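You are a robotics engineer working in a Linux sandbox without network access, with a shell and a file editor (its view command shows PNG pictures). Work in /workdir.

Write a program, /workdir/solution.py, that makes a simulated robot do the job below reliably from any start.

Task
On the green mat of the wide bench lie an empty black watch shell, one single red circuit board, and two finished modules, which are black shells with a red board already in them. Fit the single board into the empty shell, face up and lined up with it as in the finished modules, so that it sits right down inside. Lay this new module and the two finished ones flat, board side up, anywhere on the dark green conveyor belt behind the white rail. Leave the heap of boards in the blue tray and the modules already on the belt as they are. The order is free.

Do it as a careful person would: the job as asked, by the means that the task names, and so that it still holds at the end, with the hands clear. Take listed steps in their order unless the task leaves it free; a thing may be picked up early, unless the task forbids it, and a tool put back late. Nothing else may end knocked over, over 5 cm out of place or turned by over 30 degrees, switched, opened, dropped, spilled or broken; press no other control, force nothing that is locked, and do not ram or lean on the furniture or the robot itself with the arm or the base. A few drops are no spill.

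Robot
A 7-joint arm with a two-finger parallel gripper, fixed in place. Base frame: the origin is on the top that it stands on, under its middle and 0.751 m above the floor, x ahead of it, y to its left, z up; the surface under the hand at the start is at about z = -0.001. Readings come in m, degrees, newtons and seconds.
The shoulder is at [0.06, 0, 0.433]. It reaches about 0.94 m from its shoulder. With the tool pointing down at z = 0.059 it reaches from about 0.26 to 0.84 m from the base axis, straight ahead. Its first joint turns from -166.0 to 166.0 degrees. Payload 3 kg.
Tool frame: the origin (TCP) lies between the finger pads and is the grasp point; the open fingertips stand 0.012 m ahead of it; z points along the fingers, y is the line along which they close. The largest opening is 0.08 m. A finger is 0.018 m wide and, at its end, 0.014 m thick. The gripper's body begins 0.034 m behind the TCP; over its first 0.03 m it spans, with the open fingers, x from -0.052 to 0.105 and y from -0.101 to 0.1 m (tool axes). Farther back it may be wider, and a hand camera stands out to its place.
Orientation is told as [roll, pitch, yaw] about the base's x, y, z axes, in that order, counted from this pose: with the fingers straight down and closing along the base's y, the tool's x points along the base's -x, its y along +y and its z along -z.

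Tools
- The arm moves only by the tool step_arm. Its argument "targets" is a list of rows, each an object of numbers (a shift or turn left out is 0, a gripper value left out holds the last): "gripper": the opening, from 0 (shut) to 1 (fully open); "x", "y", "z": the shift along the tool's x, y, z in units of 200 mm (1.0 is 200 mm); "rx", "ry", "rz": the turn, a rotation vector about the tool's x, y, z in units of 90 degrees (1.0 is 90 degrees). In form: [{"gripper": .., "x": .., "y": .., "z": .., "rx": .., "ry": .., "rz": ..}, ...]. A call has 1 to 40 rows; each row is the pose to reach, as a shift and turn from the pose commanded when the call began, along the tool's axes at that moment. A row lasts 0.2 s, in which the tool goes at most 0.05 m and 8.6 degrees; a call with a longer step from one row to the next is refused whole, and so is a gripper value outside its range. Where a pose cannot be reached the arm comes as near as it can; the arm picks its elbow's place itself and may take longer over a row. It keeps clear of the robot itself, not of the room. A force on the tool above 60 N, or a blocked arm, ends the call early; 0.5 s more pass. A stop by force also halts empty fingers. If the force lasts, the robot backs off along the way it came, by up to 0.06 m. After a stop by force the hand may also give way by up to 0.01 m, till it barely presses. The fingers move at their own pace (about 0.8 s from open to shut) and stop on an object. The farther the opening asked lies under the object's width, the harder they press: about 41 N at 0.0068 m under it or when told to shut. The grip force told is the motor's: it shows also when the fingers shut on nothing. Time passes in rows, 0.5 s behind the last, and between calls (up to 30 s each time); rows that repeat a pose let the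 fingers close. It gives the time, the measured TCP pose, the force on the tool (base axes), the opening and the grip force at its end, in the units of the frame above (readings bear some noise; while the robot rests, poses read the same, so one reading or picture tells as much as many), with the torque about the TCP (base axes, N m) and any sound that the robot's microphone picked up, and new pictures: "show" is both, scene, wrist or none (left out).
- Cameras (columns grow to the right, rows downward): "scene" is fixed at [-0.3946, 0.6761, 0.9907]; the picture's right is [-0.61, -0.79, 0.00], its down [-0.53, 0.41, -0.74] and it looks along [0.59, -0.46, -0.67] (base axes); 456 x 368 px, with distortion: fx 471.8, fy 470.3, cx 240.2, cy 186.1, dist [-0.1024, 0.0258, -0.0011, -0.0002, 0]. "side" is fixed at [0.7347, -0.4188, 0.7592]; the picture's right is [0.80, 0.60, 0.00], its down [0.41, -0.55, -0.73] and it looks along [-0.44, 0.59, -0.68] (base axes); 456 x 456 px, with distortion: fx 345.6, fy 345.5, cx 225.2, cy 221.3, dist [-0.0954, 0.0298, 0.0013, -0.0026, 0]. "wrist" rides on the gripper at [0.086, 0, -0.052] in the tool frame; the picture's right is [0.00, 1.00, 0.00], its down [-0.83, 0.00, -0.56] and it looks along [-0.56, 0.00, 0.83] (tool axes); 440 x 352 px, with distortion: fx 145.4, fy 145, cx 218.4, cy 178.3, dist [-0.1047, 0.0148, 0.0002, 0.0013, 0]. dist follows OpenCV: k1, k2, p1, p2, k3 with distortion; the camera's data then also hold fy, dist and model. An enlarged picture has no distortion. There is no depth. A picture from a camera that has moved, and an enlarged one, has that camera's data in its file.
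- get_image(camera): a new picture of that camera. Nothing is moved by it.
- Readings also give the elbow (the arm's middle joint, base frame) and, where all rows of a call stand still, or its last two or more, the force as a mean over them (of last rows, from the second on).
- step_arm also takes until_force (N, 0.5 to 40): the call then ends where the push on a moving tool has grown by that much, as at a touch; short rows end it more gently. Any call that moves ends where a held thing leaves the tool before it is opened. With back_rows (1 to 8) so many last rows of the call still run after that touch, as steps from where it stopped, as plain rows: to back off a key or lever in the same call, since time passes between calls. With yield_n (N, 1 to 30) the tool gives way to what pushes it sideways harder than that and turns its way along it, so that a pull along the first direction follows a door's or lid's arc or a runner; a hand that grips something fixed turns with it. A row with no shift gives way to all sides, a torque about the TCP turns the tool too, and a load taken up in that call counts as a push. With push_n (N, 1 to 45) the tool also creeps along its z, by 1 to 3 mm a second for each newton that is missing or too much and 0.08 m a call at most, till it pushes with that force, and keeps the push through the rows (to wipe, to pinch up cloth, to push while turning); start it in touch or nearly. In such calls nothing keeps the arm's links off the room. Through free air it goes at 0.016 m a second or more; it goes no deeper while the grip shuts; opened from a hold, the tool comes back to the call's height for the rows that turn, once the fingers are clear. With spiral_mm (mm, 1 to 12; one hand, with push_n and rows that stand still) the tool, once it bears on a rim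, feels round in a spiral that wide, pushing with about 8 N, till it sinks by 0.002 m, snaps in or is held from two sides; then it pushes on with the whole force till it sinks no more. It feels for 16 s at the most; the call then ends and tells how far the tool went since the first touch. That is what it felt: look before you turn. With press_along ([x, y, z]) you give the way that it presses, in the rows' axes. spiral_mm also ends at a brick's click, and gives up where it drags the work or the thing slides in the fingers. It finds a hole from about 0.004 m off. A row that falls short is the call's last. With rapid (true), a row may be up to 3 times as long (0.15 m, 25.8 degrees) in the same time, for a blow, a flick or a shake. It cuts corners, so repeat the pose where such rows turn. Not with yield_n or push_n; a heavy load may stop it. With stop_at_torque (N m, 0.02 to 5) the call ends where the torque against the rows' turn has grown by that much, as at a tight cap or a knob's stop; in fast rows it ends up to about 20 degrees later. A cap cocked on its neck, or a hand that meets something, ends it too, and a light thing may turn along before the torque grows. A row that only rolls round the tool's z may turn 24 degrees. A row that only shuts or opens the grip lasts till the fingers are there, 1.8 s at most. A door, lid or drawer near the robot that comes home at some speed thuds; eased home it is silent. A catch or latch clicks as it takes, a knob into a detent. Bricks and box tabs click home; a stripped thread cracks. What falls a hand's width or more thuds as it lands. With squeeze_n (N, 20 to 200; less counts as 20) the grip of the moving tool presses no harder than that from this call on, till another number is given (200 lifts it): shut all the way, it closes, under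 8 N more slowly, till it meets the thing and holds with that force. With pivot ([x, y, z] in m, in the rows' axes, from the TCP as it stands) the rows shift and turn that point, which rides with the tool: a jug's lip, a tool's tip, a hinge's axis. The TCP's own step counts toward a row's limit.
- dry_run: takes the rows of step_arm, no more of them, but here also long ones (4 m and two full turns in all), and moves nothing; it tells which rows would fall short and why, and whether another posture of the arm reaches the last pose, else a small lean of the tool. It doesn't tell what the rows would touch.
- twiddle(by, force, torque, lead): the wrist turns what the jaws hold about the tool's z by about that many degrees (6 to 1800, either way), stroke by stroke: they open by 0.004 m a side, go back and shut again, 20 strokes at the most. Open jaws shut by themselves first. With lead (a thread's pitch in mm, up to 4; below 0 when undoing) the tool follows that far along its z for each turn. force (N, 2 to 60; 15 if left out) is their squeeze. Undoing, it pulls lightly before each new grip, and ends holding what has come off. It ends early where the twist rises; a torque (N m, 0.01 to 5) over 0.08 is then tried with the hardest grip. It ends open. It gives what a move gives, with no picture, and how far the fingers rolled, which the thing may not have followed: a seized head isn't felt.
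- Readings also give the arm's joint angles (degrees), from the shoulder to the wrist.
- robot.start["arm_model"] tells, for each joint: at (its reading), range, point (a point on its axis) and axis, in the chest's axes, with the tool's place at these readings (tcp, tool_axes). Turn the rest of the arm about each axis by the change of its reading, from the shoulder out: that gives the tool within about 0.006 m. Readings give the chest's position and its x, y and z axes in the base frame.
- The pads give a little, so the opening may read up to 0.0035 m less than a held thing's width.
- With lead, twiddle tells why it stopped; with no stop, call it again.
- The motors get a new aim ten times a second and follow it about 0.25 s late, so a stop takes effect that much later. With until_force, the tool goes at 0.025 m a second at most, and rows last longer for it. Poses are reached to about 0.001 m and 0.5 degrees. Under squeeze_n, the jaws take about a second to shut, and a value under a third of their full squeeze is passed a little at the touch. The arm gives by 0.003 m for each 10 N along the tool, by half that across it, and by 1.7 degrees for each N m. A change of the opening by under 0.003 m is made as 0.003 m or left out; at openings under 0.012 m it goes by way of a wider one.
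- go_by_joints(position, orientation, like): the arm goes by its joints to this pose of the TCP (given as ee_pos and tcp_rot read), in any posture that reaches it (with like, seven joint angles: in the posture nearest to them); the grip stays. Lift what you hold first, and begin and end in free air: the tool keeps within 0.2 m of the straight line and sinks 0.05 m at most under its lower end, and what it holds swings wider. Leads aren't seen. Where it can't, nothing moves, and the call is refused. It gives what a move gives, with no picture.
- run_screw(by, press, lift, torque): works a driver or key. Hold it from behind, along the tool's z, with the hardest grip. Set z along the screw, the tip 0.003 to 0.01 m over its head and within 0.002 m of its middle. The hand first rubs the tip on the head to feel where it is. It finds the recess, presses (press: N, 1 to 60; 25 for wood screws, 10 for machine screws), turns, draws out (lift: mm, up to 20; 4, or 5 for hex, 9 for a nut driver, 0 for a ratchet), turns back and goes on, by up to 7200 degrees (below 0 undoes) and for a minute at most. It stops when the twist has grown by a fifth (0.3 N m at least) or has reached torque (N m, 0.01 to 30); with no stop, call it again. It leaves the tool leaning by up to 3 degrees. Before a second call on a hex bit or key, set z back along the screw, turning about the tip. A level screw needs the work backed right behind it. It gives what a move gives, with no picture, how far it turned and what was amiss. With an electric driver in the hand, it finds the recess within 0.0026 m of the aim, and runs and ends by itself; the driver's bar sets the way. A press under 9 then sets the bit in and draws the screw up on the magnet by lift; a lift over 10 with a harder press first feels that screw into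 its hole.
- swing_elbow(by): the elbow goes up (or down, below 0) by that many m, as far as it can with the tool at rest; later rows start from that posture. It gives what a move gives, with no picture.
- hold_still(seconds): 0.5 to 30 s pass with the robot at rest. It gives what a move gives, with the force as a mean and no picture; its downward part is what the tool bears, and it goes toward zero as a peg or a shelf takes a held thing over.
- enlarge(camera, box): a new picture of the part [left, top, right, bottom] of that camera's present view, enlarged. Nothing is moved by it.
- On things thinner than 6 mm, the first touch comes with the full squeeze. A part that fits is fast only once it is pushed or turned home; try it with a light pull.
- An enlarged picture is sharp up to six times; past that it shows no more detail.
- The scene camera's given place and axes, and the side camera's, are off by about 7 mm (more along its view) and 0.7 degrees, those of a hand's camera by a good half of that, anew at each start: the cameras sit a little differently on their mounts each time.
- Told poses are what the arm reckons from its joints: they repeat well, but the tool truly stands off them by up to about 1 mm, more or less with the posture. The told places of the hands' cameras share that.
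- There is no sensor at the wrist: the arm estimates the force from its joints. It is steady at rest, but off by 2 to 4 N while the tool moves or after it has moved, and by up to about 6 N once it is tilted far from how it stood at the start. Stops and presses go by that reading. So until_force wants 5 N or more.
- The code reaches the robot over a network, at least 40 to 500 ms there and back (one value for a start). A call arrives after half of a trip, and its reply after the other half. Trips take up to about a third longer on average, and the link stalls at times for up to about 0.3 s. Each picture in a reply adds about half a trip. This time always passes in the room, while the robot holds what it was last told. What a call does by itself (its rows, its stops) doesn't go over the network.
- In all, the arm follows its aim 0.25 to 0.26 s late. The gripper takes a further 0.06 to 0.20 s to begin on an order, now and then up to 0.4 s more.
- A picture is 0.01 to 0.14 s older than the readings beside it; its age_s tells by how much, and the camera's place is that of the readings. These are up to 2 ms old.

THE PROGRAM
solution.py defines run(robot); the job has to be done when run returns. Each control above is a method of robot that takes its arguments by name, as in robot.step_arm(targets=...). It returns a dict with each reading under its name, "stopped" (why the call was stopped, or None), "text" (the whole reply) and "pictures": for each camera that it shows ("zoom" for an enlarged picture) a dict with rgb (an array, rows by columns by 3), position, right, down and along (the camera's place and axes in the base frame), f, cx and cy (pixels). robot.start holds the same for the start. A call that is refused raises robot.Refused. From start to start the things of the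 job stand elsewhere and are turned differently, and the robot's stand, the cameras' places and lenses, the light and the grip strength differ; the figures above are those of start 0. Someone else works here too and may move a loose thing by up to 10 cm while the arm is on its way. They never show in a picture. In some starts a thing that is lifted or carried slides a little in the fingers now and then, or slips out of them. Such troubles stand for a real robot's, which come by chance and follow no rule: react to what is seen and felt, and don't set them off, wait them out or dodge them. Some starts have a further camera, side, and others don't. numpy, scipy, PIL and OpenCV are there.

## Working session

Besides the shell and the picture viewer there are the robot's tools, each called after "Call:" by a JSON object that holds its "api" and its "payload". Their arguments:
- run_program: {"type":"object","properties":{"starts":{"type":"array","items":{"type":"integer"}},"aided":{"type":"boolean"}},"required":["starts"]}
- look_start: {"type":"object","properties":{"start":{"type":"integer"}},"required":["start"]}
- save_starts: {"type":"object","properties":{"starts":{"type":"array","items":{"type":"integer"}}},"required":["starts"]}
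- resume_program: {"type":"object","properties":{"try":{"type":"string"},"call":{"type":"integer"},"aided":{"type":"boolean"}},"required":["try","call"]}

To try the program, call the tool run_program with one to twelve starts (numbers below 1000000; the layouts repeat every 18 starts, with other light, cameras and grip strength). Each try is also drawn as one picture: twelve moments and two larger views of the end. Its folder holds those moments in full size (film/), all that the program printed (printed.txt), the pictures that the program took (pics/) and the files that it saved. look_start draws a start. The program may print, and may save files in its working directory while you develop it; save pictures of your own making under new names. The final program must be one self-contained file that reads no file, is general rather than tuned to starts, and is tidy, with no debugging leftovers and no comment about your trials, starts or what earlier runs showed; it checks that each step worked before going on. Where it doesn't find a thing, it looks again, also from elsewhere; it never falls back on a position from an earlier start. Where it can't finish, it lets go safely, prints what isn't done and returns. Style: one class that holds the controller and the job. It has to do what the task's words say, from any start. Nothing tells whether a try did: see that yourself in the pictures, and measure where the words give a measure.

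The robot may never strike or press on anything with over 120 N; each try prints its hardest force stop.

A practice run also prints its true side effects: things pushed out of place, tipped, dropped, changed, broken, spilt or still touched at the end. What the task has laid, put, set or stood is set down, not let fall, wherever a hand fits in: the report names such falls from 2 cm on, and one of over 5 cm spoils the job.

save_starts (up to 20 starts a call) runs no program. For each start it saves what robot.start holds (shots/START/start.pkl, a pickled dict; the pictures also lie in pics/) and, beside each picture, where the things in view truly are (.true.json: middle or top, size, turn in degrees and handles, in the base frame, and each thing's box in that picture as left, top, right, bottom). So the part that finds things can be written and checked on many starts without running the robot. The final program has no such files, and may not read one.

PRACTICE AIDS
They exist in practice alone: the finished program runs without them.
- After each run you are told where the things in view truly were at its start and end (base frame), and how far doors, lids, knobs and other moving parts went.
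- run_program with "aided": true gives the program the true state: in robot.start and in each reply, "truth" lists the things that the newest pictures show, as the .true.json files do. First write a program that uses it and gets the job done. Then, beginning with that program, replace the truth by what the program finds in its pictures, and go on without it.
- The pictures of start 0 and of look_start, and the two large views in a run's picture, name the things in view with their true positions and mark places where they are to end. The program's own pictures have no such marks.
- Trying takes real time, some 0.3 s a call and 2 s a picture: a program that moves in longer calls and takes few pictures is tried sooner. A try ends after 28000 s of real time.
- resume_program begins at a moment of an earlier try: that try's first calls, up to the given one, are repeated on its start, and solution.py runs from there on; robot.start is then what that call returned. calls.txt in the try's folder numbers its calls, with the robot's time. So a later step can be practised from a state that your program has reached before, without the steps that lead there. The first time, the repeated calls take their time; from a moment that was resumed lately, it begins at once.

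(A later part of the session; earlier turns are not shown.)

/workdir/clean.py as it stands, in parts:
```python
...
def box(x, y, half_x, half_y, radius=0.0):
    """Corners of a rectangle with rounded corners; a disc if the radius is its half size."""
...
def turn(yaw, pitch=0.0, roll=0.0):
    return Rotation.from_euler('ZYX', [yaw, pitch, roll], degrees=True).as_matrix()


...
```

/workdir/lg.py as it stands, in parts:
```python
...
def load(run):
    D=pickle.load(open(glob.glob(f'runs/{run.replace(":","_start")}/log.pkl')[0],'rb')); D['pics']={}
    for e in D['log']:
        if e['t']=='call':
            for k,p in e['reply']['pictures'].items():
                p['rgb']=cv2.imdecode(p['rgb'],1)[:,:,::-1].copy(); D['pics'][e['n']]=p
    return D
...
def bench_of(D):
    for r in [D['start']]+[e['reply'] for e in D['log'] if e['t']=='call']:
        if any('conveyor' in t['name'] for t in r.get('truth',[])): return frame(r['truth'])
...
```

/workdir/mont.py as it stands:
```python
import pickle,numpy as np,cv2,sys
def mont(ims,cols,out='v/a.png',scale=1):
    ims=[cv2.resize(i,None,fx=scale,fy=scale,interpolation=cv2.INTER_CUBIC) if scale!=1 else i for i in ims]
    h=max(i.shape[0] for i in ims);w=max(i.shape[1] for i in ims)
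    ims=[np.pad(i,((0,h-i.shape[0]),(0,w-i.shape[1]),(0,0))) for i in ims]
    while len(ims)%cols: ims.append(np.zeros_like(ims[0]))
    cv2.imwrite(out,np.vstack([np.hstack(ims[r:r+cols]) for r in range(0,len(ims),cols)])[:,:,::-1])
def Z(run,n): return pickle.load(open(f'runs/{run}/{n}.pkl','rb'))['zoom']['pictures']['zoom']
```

Call:
{"api": "run_program", "payload": {"starts": [75,76,77,79,81,82,83,85], "aided": true}}

```text
start 75: the program ran to its end; ended at 286 s after 193 calls; force stops 0; side effects: none; picture: runs/030_start75/film.png
truly, at the start (base frame, m): wet-glued red circuit board middle [0.509, -0.117, -0.005], turned -140.0 degrees; work shell top [0.706, -0.101, -0.005], turned 54.0 degrees; black watch shell middle [0.706, -0.101, -0.004], turned 54.0 degrees; green conveyor belt middle [0.806, -0.373, -0.048], turned -140.0 degrees; wet-glued watch module middle [0.622, 0.007, -0.004], turned -154.0 degrees; cured watch module middle [0.336, 0.048, -0.004], turned -128.0 degrees; bonded red circuit board middle [0.334, 0.033, -0.002], turned -128.0 degrees; heaped red circuit board middle [0.715, 0.234, 0.058], turned -158.0 degrees; heaped red circuit board middle [0.708, 0.248, 0.043], turned -149.0 degrees; heaped red circuit board middle [0.719, 0.272, 0.064], turned -125.0 degrees; heaped red circuit board middle [0.735, 0.247, 0.069], turned -88.0 degrees; heaped red circuit board middle [0.727, 0.242, 0.069], turned -80.0 degrees; heaped red circuit board middle [0.719, 0.263, 0.041], turned 157.0 degrees; heaped red circuit board middle [0.739, 0.262, 0.054], turned 7.0 degrees; heaped red circuit board middle [0.758, 0.22, 0.07], turned 127.0 degrees; heaped red circuit board middle [0.745, 0.267, 0.044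], turned -46.0 degrees
truly, at the end (base frame, m): wet-glued red circuit board middle [0.729, -0.262, -0.006], turned 39.0 degrees; work shell top [0.724, -0.276, -0.009], turned 38.0 degrees; black watch shell middle [0.724, -0.276, -0.008], turned 38.0 degrees; green conveyor belt middle [0.806, -0.373, -0.048], turned -140.0 degrees; wet-glued watch module middle [0.646, -0.339, -0.008], turned 39.0 degrees; cured watch module middle [0.813, -0.226, -0.008], turned 128.0 degrees; black watch module middle [0.701, -0.279, 0.401], turned -147.0 degrees; fitted red circuit board middle [0.695, -0.292, 0.402], turned -147.0 degrees; fitted red circuit board middle [0.633, -0.316, 0.399], turned -152.0 degrees; black watch module middle [0.648, -0.316, 0.398], turned -152.0 degrees; red circuit board middle [0.745, -0.26, 0.42], turned 63.0 degrees; red circuit board middle [0.694, -0.294, 0.425], turned 10.0 degrees; black watch module middle [0.72, -0.306, 0.405], turned -145.0 degrees; fitted red circuit board middle [0.706, -0.313, 0.403], turned -145.0 degrees; black watch module middle [0.728, -0.303, 0.418], turned -98.0 degrees; fitted red circuit board middle [0.687, -0.325, 0.418], turned 34.0 degrees
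truly, parts that move: press lever turns from 0 (shut) to 88 (open) degrees: -0 at the start, -0 to -0 on the way, -0 at the end; slide table of the press slides from 0 (shut) to 75 (open) mm: 0 at the start, 0 to 0 on the way, 0 at the end; ram of the press slides from 0 (shut) to 41 (open) mm: 0 at the start, 0 to 0 on the way, 0 at the end
wall 316 cpu 23

start 76: the program ran to its end; ended at 272 s after 181 calls; force stops 0; side effects: none; picture: runs/030_start76/film.png
truly, at the start (base frame, m): wet-glued red circuit board middle [0.432, 0.206, 0.003], turned -39.0 degrees; work shell top [0.364, 0.382, 0.003], turned 65.0 degrees; black watch shell middle [0.364, 0.382, 0.003], turned 65.0 degrees; green conveyor belt middle [0.624, 0.548, -0.04], turned -39.0 degrees; wet-glued watch module middle [0.288, 0.291, 0.003], turned -53.0 degrees; cured watch module middle [0.305, 0.003, 0.003], turned -27.0 degrees; press lever middle [0.531, -0.093, 0.261], turned to -0.0 degrees (shut 0.0, open 88.0); ram of the press middle [0.479, -0.1, 0.155], slid to 0.0 (shut 0.0, open 0.041); slide table of the press middle [0.471, -0.109, 0.022], slid to 0.0 (shut 0.0, open 0.075); bonded red circuit board middle [0.32, 0.004, 0.006], turned -27.0 degrees; probe clamp of the tester middle [0.72, -0.255, 0.134], turned to 105.0 degrees (shut 0.0, open 105.0); black door fob middle [0.78, 0.215, 0.405], turned -88.0 degrees; fitted red circuit board middle [0.602, 0.366, 0.407], turned -51.0 degrees; black watch module middle [0.599, 0.381, 0.405], turned -51.0 degrees; black phone middle [0.742, 0.322, 0.406], turned -43.0 degrees
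truly, at the end (base frame, m): wet-glued red circuit board middle [0.496, 0.482, 0.002], turned 141.0 degrees; work shell top [0.511, 0.48, -0.001], turned 141.0 degrees; black watch shell middle [0.511, 0.48, -0.001], turned 141.0 degrees; green conveyor belt middle [0.624, 0.548, -0.04], turned -39.0 degrees; wet-glued watch module middle [0.597, 0.396, -0.001], turned -38.0 degrees; cured watch module middle [0.44, 0.535, -0.001], turned 141.0 degrees; black watch module middle [0.553, 0.425, 0.409], turned -46.0 degrees; black watch module middle [0.53, 0.455, 0.405], turned 42.0 degrees; red circuit board middle [0.526, 0.465, 0.428], turned 165.0 degrees; fitted red circuit board middle [0.567, 0.422, 0.409], turned -46.0 degrees; fitted red circuit board middle [0.534, 0.468, 0.416], turned 42.0 degrees; fitted red circuit board middle [0.602, 0.366, 0.407], turned -51.0 degrees; black watch module middle [0.599, 0.381, 0.405], turned -51.0 degrees; red circuit board middle [0.569, 0.422, 0.432], turned 111.0 degrees; light blue tray middle [0.434, 0.548, 0.422], turned -51.0 degrees; black watch module middle [0.571, 0.457, 0.425], turned 4.0 degrees
truly, parts that move: press lever turns from 0 (shut) to 88 (open) degrees: -0 at the start, -0 to -0 on the way, -0 at the end; ram of the press slides from 0 (shut) to 41 (open) mm: 0 at the start, 0 to 0 on the way, 0 at the end; slide table of the press slides from 0 (shut) to 75 (open) mm: 0 at the start, 0 to 0 on the way, 0 at the end; probe clamp of the tester turns from 0 (shut) to 105 (open) degrees: 105 at the start, 105 to 105 on the way, 105 at the end; lid of the hard case turns from 0 (shut) to 150 (open) degrees: 17.5 at the start, 17.5 to 17.5 on the way, 17.5 at the end
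wall 353 cpu 28

start 77: the program ran to its end; ended at 283 s after 193 calls; force stops 0; side effects: none; picture: runs/030_start77/film.png
truly, at the start (base frame, m): wet-glued red circuit board middle [0.524, -0.047, 0.002], turned -136.0 degrees; work shell top [0.753, -0.036, 0.002], turned 60.0 degrees; black watch shell middle [0.753, -0.036, 0.002], turned 60.0 degrees; green conveyor belt middle [0.837, -0.283, -0.041], turned -136.0 degrees; wet-glued watch module middle [0.628, 0.085, 0.002], turned -150.0 degrees; cured watch module middle [0.341, 0.106, 0.002], turned -124.0 degrees; black phone middle [0.598, -0.37, 0.405], turned -140.0 degrees; press lever middle [0.215, -0.104, 0.26], turned to -0.0 degrees (shut 0.0, open 88.0); fitted red circuit board middle [0.66, -0.237, 0.406], turned -149.0 degrees; black watch module middle [0.663, -0.308, 0.404], turned -58.0 degrees; fitted red circuit board middle [0.657, -0.289, 0.424], turned -118.0 degrees; black watch module middle [0.676, -0.236, 0.404], turned -149.0 degrees; black watch module middle [0.67, -0.281, 0.422], turned -118.0 degrees; black watch module middle [0.674, -0.292, 0.413], turned -105.0 degrees; black watch module middle [0.666, -0.329, 0.422], turned 44.0 degrees; fitted red circuit board middle [0.67, -0.315, 0.426], turned 44.0 degrees
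truly, at the end (base frame, m): wet-glued red circuit board middle [0.773, -0.171, 0.001], turned 43.0 degrees; work shell top [0.768, -0.186, -0.002], turned 43.0 degrees; black watch shell middle [0.768, -0.186, -0.002], turned 43.0 degrees; green conveyor belt middle [0.837, -0.283, -0.041], turned -136.0 degrees; wet-glued watch module middle [0.723, -0.251, -0.002], turned 133.0 degrees; cured watch module middle [0.67, -0.299, -0.002], turned 132.0 degrees; black watch module middle [0.726, -0.196, 0.408], turned -144.0 degrees; fitted red circuit board middle [0.721, -0.209, 0.408], turned -144.0 degrees; black watch module middle [0.759, -0.177, 0.404], turned -55.0 degrees; red circuit board middle [0.769, -0.174, 0.427], turned 67.0 degrees; fitted red circuit board middle [0.66, -0.237, 0.406], turned -149.0 degrees; black watch module middle [0.676, -0.236, 0.404], turned -149.0 degrees; fitted red circuit board middle [0.771, -0.183, 0.415], turned -55.0 degrees; red circuit board middle [0.721, -0.212, 0.431], turned 14.0 degrees; black watch module middle [0.747, -0.222, 0.411], turned -141.0 degrees; black watch module middle [0.755, -0.218, 0.424], turned -94.0 degrees
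truly, parts that move: press lever turns from 0 (shut) to 88 (open) degrees: -0 at the start, -0 to -0 on the way, -0 at the end; ram of the press slides from 0 (shut) to 41 (open) mm: 0 at the start, 0 to 0 on the way, 0 at the end; slide table of the press slides from 0 (shut) to 75 (open) mm: 0 at the start, 0 to 0 on the way, 0 at the end
wall 324 cpu 25

start 79: the program ran to its end; ended at 296 s after 195 calls; force stops 0; side effects: none; picture: runs/030_start79/film.png
truly, at the start (base frame, m): wet-glued red circuit board middle [0.43, 0.289, -0.001], turned -91.0 degrees; work shell top [0.528, 0.458, -0.001], turned 31.0 degrees; black watch shell middle [0.528, 0.458, 0.0], turned 31.0 degrees; green conveyor belt middle [0.818, 0.346, -0.044], turned -91.0 degrees; wet-glued watch module middle [0.409, 0.455, 0.0], turned -105.0 degrees; cured watch module middle [0.192, 0.265, 0.0], turned -79.0 degrees; black hard case middle [0.703, -0.004, 0.402], turned -126.0 degrees; press lever middle [0.254, 0.028, 0.257], turned to -0.0 degrees (shut 0.0, open 88.0); lid of the hard case middle [0.704, -0.004, 0.414], turned to -0.0 degrees (shut 0.0, open 150.0); black door fob middle [0.709, -0.015, 0.421], turned -116.0 degrees; black phone middle [0.712, 0.115, 0.402], turned -95.0 degrees; ram of the press middle [0.217, 0.064, 0.151], slid to 0.0 (shut 0.0, open 0.041); black watch module middle [0.713, 0.204, 0.402], turned -12.0 degrees; fitted red circuit board middle [0.696, 0.213, 0.421], turned -73.0 degrees; fitted red circuit board middle [0.661, 0.252, 0.403], turned -103.0 degrees; fitted red circuit board middle [0.725, 0.194, 0.409], turned -12.0 degrees
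truly, at the end (base frame, m): wet-glued red circuit board middle [0.688, 0.378, -0.002], turned 89.0 degrees; work shell top [0.695, 0.365, -0.005], turned 89.0 degrees; black watch shell middle [0.695, 0.365, -0.004], turned 89.0 degrees; green conveyor belt middle [0.818, 0.346, -0.044], turned -91.0 degrees; wet-glued watch module middle [0.711, 0.295, -0.004], turned 179.0 degrees; cured watch module middle [0.692, 0.196, -0.004], turned 90.0 degrees; black watch module middle [0.677, 0.328, 0.405], turned -98.0 degrees; fitted red circuit board middle [0.661, 0.252, 0.403], turned -103.0 degrees; red circuit board middle [0.692, 0.373, 0.424], turned 112.0 degrees; black watch module middle [0.671, 0.264, 0.401], turned -103.0 degrees; red circuit board middle [0.685, 0.313, 0.428], turned 59.0 degrees; black watch module middle [0.714, 0.333, 0.421], turned -48.0 degrees; fitted red circuit board middle [0.704, 0.254, 0.408], turned -133.0 degrees; black watch module middle [0.708, 0.275, 0.416], turned 83.0 degrees; black watch module middle [0.707, 0.269, 0.407], turned -133.0 degrees; light blue tray middle [0.701, 0.497, 0.419], turned -103.0 degrees
truly, parts that move: press lever turns from 0 (shut) to 88 (open) degrees: -0 at the start, -0 to -0 on the way, -0 at the end; lid of the hard case turns from 0 (shut) to 150 (open) degrees: -0 at the start, -0 to -0 on the way, -0 at the end; ram of the press slides from 0 (shut) to 41 (open) mm: 0 at the start, 0 to 0 on the way, 0 at the end; probe clamp of the tester turns from 0 (shut) to 105 (open) degrees: 92.5 at the start, 92.5 to 92.5 on the way, 92.5 at the end; slide table of the press slides from 0 (shut) to 75 (open) mm: 0 at the start, 0 to 0 on the way, 0 at the end
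wall 331 cpu 25

start 81: the program ran to its end; ended at 301 s after 200 calls; force stops 1, the hardest at 60 N; side effects: none; picture: runs/030_start81/film.png
truly, at the start (base frame, m): wet-glued red circuit board middle [0.311, -0.396, -0.003], turned 179.0 degrees; work shell top [0.469, -0.512, -0.003], turned 163.0 degrees; black watch shell middle [0.469, -0.512, -0.003], turned 163.0 degrees; green conveyor belt middle [0.365, -0.785, -0.046], turned 179.0 degrees; wet-glued watch module middle [0.478, -0.378, -0.003], turned 165.0 degrees; cured watch module middle [0.29, -0.158, -0.003], turned -169.0 degrees; press lever middle [0.052, -0.218, 0.254], turned to -0.0 degrees (shut 0.0, open 88.0); fitted red circuit board middle [0.272, -0.627, 0.401], turned 166.0 degrees; black watch module middle [0.284, -0.638, 0.399], turned 166.0 degrees; ram of the press middle [0.089, -0.181, 0.149], slid to 0.0 (shut 0.0, open 0.041); black phone middle [0.134, -0.677, 0.399], turned 175.0 degrees; fitted red circuit board middle [0.233, -0.662, 0.419], turned -163.0 degrees; black watch module middle [0.223, -0.679, 0.399], turned -103.0 degrees; black watch module middle [0.248, -0.665, 0.417], turned -163.0 degrees; fitted red circuit board middle [0.274, -0.67, 0.406], turned 136.0 degrees; black watch module middle [0.242, -0.676, 0.408], turned -150.0 degrees
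truly, at the end (base frame, m): wet-glued red circuit board middle [0.387, -0.651, -0.005], turned -2.0 degrees; work shell top [0.373, -0.658, -0.007], turned -3.0 degrees; black watch shell middle [0.373, -0.658, -0.007], turned -3.0 degrees; green conveyor belt middle [0.365, -0.785, -0.046], turned 179.0 degrees; wet-glued watch module middle [0.273, -0.653, -0.007], turned -3.0 degrees; cured watch module middle [0.462, -0.678, -0.007], turned 88.0 degrees; black watch module middle [0.347, -0.644, 0.403], turned 171.0 degrees; fitted red circuit board middle [0.334, -0.65, 0.403], turned 171.0 degrees; fitted red circuit board middle [0.272, -0.627, 0.401], turned 166.0 degrees; black watch module middle [0.384, -0.655, 0.399], turned -100.0 degrees; black watch module middle [0.284, -0.638, 0.399], turned 166.0 degrees; red circuit board middle [0.393, -0.66, 0.422], turned 22.0 degrees; red circuit board middle [0.333, -0.652, 0.426], turned -32.0 degrees; fitted red circuit board middle [0.388, -0.667, 0.41], turned -100.0 degrees; black watch module middle [0.344, -0.678, 0.406], turned 174.0 degrees; fitted red circuit board middle [0.329, -0.673, 0.404], turned 174.0 degrees
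truly, parts that move: press lever turns from 0 (shut) to 88 (open) degrees: -0 at the start, -0 to -0 on the way, -0 at the end; ram of the press slides from 0 (shut) to 41 (open) mm: 0 at the start, 0 to 0 on the way, 0 at the end; slide table of the press slides from 0 (shut) to 75 (open) mm: 0 at the start, 0 to 0 on the way, 0 at the end
wall 341 cpu 24

start 82: the program ran to its end; ended at 271 s after 190 calls; force stops 0; side effects: none; picture: runs/030_start82/film.png
truly, at the start (base frame, m): wet-glued red circuit board middle [0.414, 0.325, 0.001], turned -91.0 degrees; work shell top [0.533, 0.427, 0.001], turned -105.0 degrees; black watch shell middle [0.533, 0.427, 0.002], turned -105.0 degrees; green conveyor belt middle [0.802, 0.382, -0.042], turned -91.0 degrees; wet-glued watch module middle [0.394, 0.491, 0.002], turned -105.0 degrees; cured watch module middle [0.176, 0.301, 0.002], turned -79.0 degrees; bonded red circuit board middle [0.186, 0.29, 0.004], turned -79.0 degrees; ram of the press middle [0.201, 0.101, 0.153], slid to 0.0 (shut 0.0, open 0.041); wet-glued red circuit board middle [0.398, 0.476, 0.004], turned -105.0 degrees; press lever middle [0.238, 0.064, 0.259], turned to -0.0 degrees (shut 0.0, open 88.0); heaped red circuit board middle [0.284, 0.709, 0.064], turned -109.0 degrees; heaped red circuit board middle [0.268, 0.714, 0.049], turned -99.0 degrees; heaped red circuit board middle [0.286, 0.734, 0.075], turned -39.0 degrees; heaped red circuit board middle [0.36, 0.705, 0.082], turned -34.0 degrees; heaped red circuit board middle [0.286, 0.725, 0.075], turned -31.0 degrees; heaped red circuit board middle [0.257, 0.738, 0.069], turned -76.0 degrees
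truly, at the end (base frame, m): wet-glued red circuit board middle [0.671, 0.388, 0.0], turned 88.0 degrees; work shell top [0.678, 0.375, -0.003], turned 87.0 degrees; black watch shell middle [0.678, 0.375, -0.002], turned 87.0 degrees; green conveyor belt middle [0.802, 0.382, -0.042], turned -91.0 degrees; wet-glued watch module middle [0.694, 0.29, -0.002], turned 177.0 degrees; cured watch module middle [0.691, 0.224, -0.002], turned 178.0 degrees; black watch module middle [0.662, 0.363, 0.407], turned -98.0 degrees; fitted red circuit board middle [0.645, 0.288, 0.405], turned -103.0 degrees; fitted red circuit board middle [0.668, 0.35, 0.408], turned -98.0 degrees; black watch module middle [0.656, 0.3, 0.403], turned -103.0 degrees; black watch module middle [0.672, 0.4, 0.404], turned -10.0 degrees; red circuit board middle [0.677, 0.409, 0.426], turned 112.0 degrees; red circuit board middle [0.67, 0.348, 0.43], turned 59.0 degrees; fitted red circuit board middle [0.684, 0.404, 0.414], turned -10.0 degrees; black watch module middle [0.696, 0.36, 0.41], turned -96.0 degrees; fitted red circuit board middle [0.688, 0.29, 0.41], turned -133.0 degrees
truly, parts that move: ram of the press slides from 0 (shut) to 41 (open) mm: 0 at the start, 0 to 0 on the way, 0 at the end; press lever turns from 0 (shut) to 88 (open) degrees: -0 at the start, -0 to -0 on the way, -0 at the end; lid of the hard case turns from 0 (shut) to 150 (open) degrees: -0 at the start, -0 to -0 on the way, -0 at the end; slide table of the press slides from 0 (shut) to 75 (open) mm: 0 at the start, 0 to 0 on the way, 0 at the end
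wall 306 cpu 25

start 83: the program ran to its end; ended at 334 s after 221 calls; force stops 0; side effects: none; picture: runs/030_start83/film.png
truly, at the start (base frame, m): wet-glued red circuit board middle [0.53, -0.055, 0.0], turned -131.0 degrees; work shell top [0.74, 0.014, -0.001], turned 95.0 degrees; black watch shell middle [0.74, 0.014, 0.0], turned 95.0 degrees; green conveyor belt middle [0.862, -0.264, -0.044], turned -131.0 degrees; wet-glued watch module middle [0.622, 0.085, 0.0], turned -145.0 degrees; cured watch module middle [0.334, 0.081, 0.0], turned -119.0 degrees; press lever middle [0.227, -0.139, 0.257], turned to -0.0 degrees (shut 0.0, open 88.0); wet-glued red circuit board middle [0.616, 0.071, 0.002], turned -145.0 degrees; ram of the press middle [0.223, -0.088, 0.151], slid to 0.0 (shut 0.0, open 0.041); bonded red circuit board middle [0.334, 0.066, 0.002], turned -119.0 degrees; fitted red circuit board middle [0.682, -0.233, 0.404], turned -144.0 degrees; black watch module middle [0.697, -0.231, 0.402], turned -144.0 degrees; black watch module middle [0.743, -0.187, 0.406], turned -139.0 degrees; black watch module middle [0.775, -0.165, 0.402], turned -50.0 degrees; red circuit board middle [0.784, -0.161, 0.425], turned 72.0 degrees; red circuit board middle [0.74, -0.203, 0.429], turned 18.0 degrees
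truly, at the end (base frame, m): wet-glued red circuit board middle [0.816, -0.137, -0.002], turned 138.0 degrees; work shell top [0.831, -0.14, -0.005], turned 137.0 degrees; black watch shell middle [0.831, -0.14, -0.004], turned 137.0 degrees; green conveyor belt middle [0.862, -0.264, -0.044], turned -131.0 degrees; wet-glued watch module middle [0.784, -0.192, -0.004], turned 138.0 degrees; cured watch module middle [0.709, -0.232, -0.004], turned -132.0 degrees; red circuit board middle [0.784, -0.161, 0.425], turned 72.0 degrees; fitted red circuit board middle [0.682, -0.233, 0.404], turned -144.0 degrees; black watch module middle [0.697, -0.231, 0.402], turned -144.0 degrees; red circuit board middle [0.74, -0.203, 0.429], turned 18.0 degrees; light blue tray middle [0.872, -0.073, 0.419], turned -143.0 degrees; black watch module middle [0.728, -0.25, 0.407], turned -173.0 degrees; red circuit board middle [0.778, -0.227, 0.442], turned 49.0 degrees; black watch module middle [0.696, -0.276, 0.42], turned -113.0 degrees; fitted red circuit board middle [0.683, -0.286, 0.422], turned -113.0 degrees; red circuit board middle [0.733, -0.26, 0.433], turned 10.0 degrees
truly, parts that move: press lever turns from 0 (shut) to 88 (open) degrees: -0 at the start, -0 to -0 on the way, -0 at the end; ram of the press slides from 0 (shut) to 41 (open) mm: 0 at the start, 0 to 0 on the way, 0 at the end; slide table of the press slides from 0 (shut) to 75 (open) mm: 0 at the start, 0 to 0 on the way, 0 at the end
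Trouble: a part slipped out of the fingers.
wall 371 cpu 26

start 85: the program ran to its end; ended at 296 s after 186 calls; force stops 0; side effects: none; picture: runs/030_start85/film.png
truly, at the start (base frame, m): wet-glued red circuit board middle [0.506, -0.039, -0.002], turned -132.0 degrees; work shell top [0.673, 0.001, -0.002], turned 137.0 degrees; black watch shell middle [0.673, 0.001, -0.001], turned 137.0 degrees; green conveyor belt middle [0.837, -0.25, -0.045], turned -132.0 degrees; wet-glued watch module middle [0.6, 0.1, -0.001], turned -146.0 degrees; cured watch module middle [0.311, 0.099, -0.001], turned -120.0 degrees; wet-glued red circuit board middle [0.593, 0.087, 0.001], turned -146.0 degrees; bonded red circuit board middle [0.311, 0.084, 0.001], turned -120.0 degrees; ram of the press middle [0.199, -0.069, 0.15], slid to 0.0 (shut 0.0, open 0.041); press lever middle [0.203, -0.12, 0.256], turned to -0.0 degrees (shut 0.0, open 88.0); heaped red circuit board middle [0.715, 0.284, 0.079], turned -75.0 degrees; heaped red circuit board middle [0.66, 0.338, 0.061], turned -150.0 degrees; heaped red circuit board middle [0.723, 0.296, 0.083], turned 30.0 degrees; heaped red circuit board middle [0.678, 0.354, 0.072], turned -80.0 degrees; heaped red circuit board middle [0.651, 0.351, 0.046], turned -140.0 degrees; heaped red circuit board middle [0.671, 0.348, 0.072], turned -72.0 degrees
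truly, at the end (base frame, m): wet-glued red circuit board middle [0.784, -0.129, -0.003], turned 138.0 degrees; work shell top [0.799, -0.133, -0.006], turned 137.0 degrees; black watch shell middle [0.799, -0.133, -0.005], turned 137.0 degrees; green conveyor belt middle [0.837, -0.25, -0.045], turned -132.0 degrees; wet-glued watch module middle [0.75, -0.189, -0.005], turned 137.0 degrees; cured watch module middle [0.67, -0.252, -0.005], turned 48.0 degrees; black watch module middle [0.719, -0.172, 0.404], turned -139.0 degrees; fitted red circuit board middle [0.715, -0.186, 0.405], turned -139.0 degrees; fitted red circuit board middle [0.657, -0.218, 0.402], turned -144.0 degrees; black watch module middle [0.75, -0.151, 0.401], turned -51.0 degrees; black watch module middle [0.673, -0.216, 0.401], turned -144.0 degrees; red circuit board middle [0.76, -0.147, 0.423], turned 71.0 degrees; red circuit board middle [0.715, -0.188, 0.428], turned 18.0 degrees; fitted red circuit board middle [0.763, -0.155, 0.411], turned -51.0 degrees; black watch module middle [0.742, -0.196, 0.408], turned -136.0 degrees; black watch module middle [0.749, -0.192, 0.421], turned -89.0 degrees
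truly, parts that move: ram of the press slides from 0 (shut) to 41 (open) mm: 0 at the start, 0 to 0 on the way, 0 at the end; press lever turns from 0 (shut) to 88 (open) degrees: -0 at the start, -0 to -0 on the way, -0 at the end; slide table of the press slides from 0 (shut) to 75 (open) mm: 0 at the start, 0 to 0 on the way, 0 at the end
wall 324 cpu 24
```

```bash
cd /workdir && python tr.py $(for s in 75 76 77 79 81 82 83 85; do echo 030:$s; done) | grep -v " cal " | cut -c1-160 | tr '\n' ' '; echo; python t_land.py 030; python lg.py 030:81 55 100 | grep "press" | cut -c1-200; cat > t_end.py <<'E'
"""end state: depth of each laid module, distance to neighbours, belt modules moved"""
from lg import *
import os, clean as C
from scipy.spatial import cKDTree
pts=np.vstack([C.box(0,0,19.5,16.4,7),C.box(-6,23.3,4,4,4),[(21,8),(23,-8),(44,-5),(42,11),(32,9.5),(33,-6.5),(43,3)],[(x,y) for x in range(-12,13,4) for y in(-16.4,16.4)],[(-19.5,y) for y in range(-8,9,4)]])*.001
for d in sorted(sum((glob.glob(f'runs/{r}_*') for r in sys.argv[1:]),[])):
    D=pickle.load(open(d+'/log.pkl','rb')); c,M,yaw,z=bench_of(D); last={}; belt=set()
    for r in [D['start']]+[e['reply'] for e in D['log'] if e['t']=='call']:
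        for t in r.get('truth',[]):
            if t['name'] in('black watch shell','wet-glued watch module','cured watch module'): last[t['name']]=t
            if t['name']=='black watch module' and t['centre'][2]<.05: belt.add((*t['centre'][:2],t['yaw']))
    P=lambda x,y,a:pts@C.turn(a)[:2,:2].T+[x,y]
    mine=[P(*t['centre'][:2],t['yaw']) for t in last.values()]; oth=np.vstack([P(*b) for b in belt])
    s=''
    for k,(m,t) in enumerate(zip(mine,last.values())):
        s+=' | d%.0f own%.0f oth%.0f t%d'%(((m-c)@M[1]+.2).min()*1e3,cKDTree(np.vstack(mine[:k]+mine[k+1:])).query(m)[0].min()*1e3,cKDTree(oth).query(m)[0].min()*1e3,t['tilt'])
    print(d[5:],s,len(belt))
E
python t_end.py 028 029 030
```

```text
== 030:75 clear (0.038, 'shelf', 142) == 030:76 clear (0.036, 'shelf', 142) == 030:77 clear (0.005, 'press', 148) == 030:79 clear (0.018, 'press', 144) == 030:81 89 complete/press 11 stopped in row 9: the force on the tool passed its clear (0.039, 'shelf', 116) == 030:82 clear (-0.009, 'press', 141) == 030:83 105 deliver/travel 7 stopped in row 7: the held thing left the tool; th clear (0.001, 'press', 171) == 030:85 clear (-0.006, 'press', 136) 
030:83 105 w16 f23 off path 2 mm, behind stop 6, yaw diff -1 None
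75 t115 step press/jaws  [437.4 -504.2 30.8|171.7 -0.1 0.5] o0.0 F [-1  0  0] q357 [-26  44 109]   
77 t116 step press/travel  [436.3 -472.3 31.5|171.7 -0.1 0.2] o0.0 F [ 0  0 -1] q357 [-25  45 108]   
78 t119 step press/travel  [464.1 -471.9 30.5|-106.4 -0.2 -0.2] o0.0 F [-1  1 -1] q357 [-12  23  42]   
79 t120 step press/travel  [463.3 -531.3 31.5|-106.6 0.2 0.1] o0.0 F [-1  0  1] q357 [-13  22  41]   
81 t122 step complete/press  [469.7 -511.5 32.2|-106.1 0.1 0.2] o0.0 F [1 0 1] q357 [-13  22  41]   
82 t123 step complete/press  [469.5 -512.6 17.3|-106.6 -0.1 -0.3] o0.0 F [0 1 0] q357 [-13  22  42]   
83 t124 step complete/press  [469.0 -512.2 17.6|-106.0 0.1 0.1] o0.0 F [-2  1  0] q357 [-13  23  41]   
84 t125 step press/feel_down {'until_force': 6} [468.4 -511.5 13.0|-106.1 0.1 0.1] o0.0 F [-1  1  1] q357 [-12  23  41]  stopped in row 4: the force on the tool changed by as much as was asked; th 
85 t126 step press/feel_down {'until_force': 6} [468.7 -511.8 13.0|-106.1 0.1 0.1] o0.0 F [0 2 1] q357 [-12  23  41]  stopped in row 3: the force on the tool changed by as much as was asked; th 
86 t129 step complete/press {'push_n': 22} [469.7 -513.1 12.5|-106.1 0.1 0.3] o0.0 F [-6  7 21] q357 [-12  23  41]   
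87 t131 step complete/press {'push_n': 33} [470.2 -513.7 12.0|-106.1 -0.3 0.4] o0.0 F [-7  7 33] q357 [-13  23  41]   
88 t133 step complete/press {'push_n': 45} [470.7 -514.3 11.4|-106.1 0.0 0.4] o0.0 F [-4  6 43] q357 [-12  23  41]   
89 t136 step complete/press  [470.4 -513.4 12.1|-106.3 -0.1 0.1] o0.0 F [1 0 2] q357 [-13  23  41]  stopped in row 9: the force on the tool passed its limit at 60 N (the readi 
90 t137 step press/rise  [469.4 -512.9 30.7|-106.2 -0.1 0.0] o0.0 F [0 1 0] q357 [-13  22  41]   
028_start13  | d48 own26 oth177 t0 | d47 own26 oth112 t0 | d48 own47 oth216 t0 3
028_start3  | d45 own33 oth180 t0 | d46 own27 oth114 t0 | d45 own27 oth47 t0 3
028_start35  | d52 own33 oth186 t0 | d51 own33 oth122 t0 | d-444 own451 oth444 t0 3
028_start4  | d56 own25 oth206 t0 | d59 own25 oth119 t0 | d56 own28 oth34 t0 3
028_start59  | d47 own33 oth172 t0 | d45 own27 oth106 t0 | d43 own27 oth39 t0 3
028_start62  | d45 own84 oth187 t0 | d44 own27 oth199 t0 | d43 own27 oth109 t0 3
029_start11  | d53 own26 oth197 t0 | d53 own26 oth132 t0 | d52 own34 oth36 t0 3
029_start13  | d47 own26 oth177 t0 | d48 own26 oth113 t0 | d48 own46 oth216 t0 3
029_start24  | d47 own43 oth173 t0 | d45 own26 oth98 t0 | d43 own26 oth32 t0 3
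029_start35  | d52 own33 oth187 t0 | d51 own33 oth122 t0 | d48 own42 oth40 t0 4
029_start59  | d50 own33 oth175 t0 | d49 own31 oth110 t0 | d48 own31 oth40 t0 3
029_start70  | d50 own36 oth182 t0 | d50 own36 oth84 t0 | d50 own37 oth217 t0 3
030_start75  | d45 own33 oth175 t0 | d44 own37 oth75 t0 | d48 own33 oth214 t0 3
030_start76  | d49 own26 oth222 t0 | d48 own81 oth78 t0 | d47 own26 oth311 t0 1
030_start77  | d55 own41 oth194 t0 | d54 own28 oth121 t0 | d52 own28 oth53 t0 3
030_start79  | d49 own34 oth193 t0 | d50 own33 oth127 t0 | d49 own33 oth31 t0 3
030_start81  | d45 own24 oth181 t0 | d42 own37 oth82 t0 | d47 own24 oth217 t0 3
030_start82  | d49 own48 oth167 t0 | d50 own22 oth88 t0 | d48 own22 oth25 t0 2
030_start83  | d51 own26 oth226 t0 | d50 own26 oth178 t0 | d47 own40 oth74 t0 3
030_start85  | d50 own31 oth233 t0 | d51 own31 oth164 t0 | d50 own33 oth66 t0 3
```

```bash
cd /workdir && cat build.sh && wc -l src/*.py && python lg.py 030:82 130 145
```

```text
#!/bin/sh
cd /workdir
cat src/a_vision.py src/b_bench.py src/c_job.py > clean.py
if [ "$1" = final ]; then cp clean.py solution.py; else cat clean.py src/z_dev.py $1 > solution.py; fi
python -c "import solution"
  311 src/a_vision.py
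  101 src/b_bench.py
   92 src/c_arm0.py
  790 src/c_job.py
   82 src/z_dev.py
 1376 total
130 t191 step work/deliver  [658.5 294.8 24.7|-174.1 -0.1 0.6] o16.0 F [-1  1  0] q357 [   1   -2 -158]   
131 t194 step set_down/feel_down {'until_force': 6} [659.7 295.1 6.9|-174.1 0.4 0.7] o16.0 F [ 0 -1  1] q357 [   1   -3 -157]  stopped in row 12: the force on the tool changed by as much as was asked; t 
132 t195 step set_down/feel_down {'until_force': 6} [659.8 294.9 7.2|-174.2 0.1 0.7] o16.0 F [ 0 -2  2] q357 [   1   -3 -157]  stopped in row 3: the force on the tool changed by as much as was asked; th 
133 t196 step release/jaws  [659.5 295.0 7.0|-174.1 0.1 0.7] o25.8 F [ 1 -1  0] q357 [   1   -3 -157]   
134 t197 step release/rise  [658.5 294.4 35.1|-174.1 0.1 0.7] o25.8 F [ 0 -2 -1] q357 [   1   -4 -157]   
   135 shell_under  -> [693.3 289.9 2.0|176.6 -0.2 -0.1] 
   135 measure  -> module [693.0 290.2 -2.0|177.3 1.0 0.6] 
137 t200 step visit/travel  [488.3 295.4 36.3|-173.8 -0.1 -0.1] o25.8 F [ 0 -1  0] q357 [   1   -4 -149]   
138 t204 step visit/travel  [207.9 348.5 35.3|-76.0 -0.5 -0.2] o25.8 F [ 0 -2  0] q357 [  -6  -43 -181]   
139 t205 go_b pose_elbow/take_posture  [207.5 348.9 35.1|-76.2 -0.5 -0.2] o25.8 F [ 0 -2  0] q357 [  -5  -29 -193]   
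140 t206 go_b pose_elbow/take_posture  [207.2 348.8 35.2|-76.2 -0.5 -0.3] o25.8 F [ 1 -2  2] q357 [  -4  -21 -199]   
141 t207 step visit/travel  [187.5 264.0 35.8|-75.7 -0.1 0.3] o25.8 F [1 0 1] q357 [ -18  -32 -191] ('press', (-0.009, 'j6'))  
   142 shell_under  -> [176.0 300.6 5.5|-78.4 0.1 -0.2] 
   142 measure  -> module [176.0 300.5 1.7|281.6 1.0 0.4] 
144 t209 step grip/jaws  [187.6 264.0 35.6|-75.7 -0.2 0.2] o46.9 F [1 0 1] q357 [ -18  -32 -191] ('press', (-0.009, 'j6'))  
145 t210 step grip/travel  [177.9 290.9 35.2|-78.5 0.2 0.0] o46.9 F [-1  0  1] q357 [ -14  -30 -187] ('press', (0.017, 'j6'))  
```

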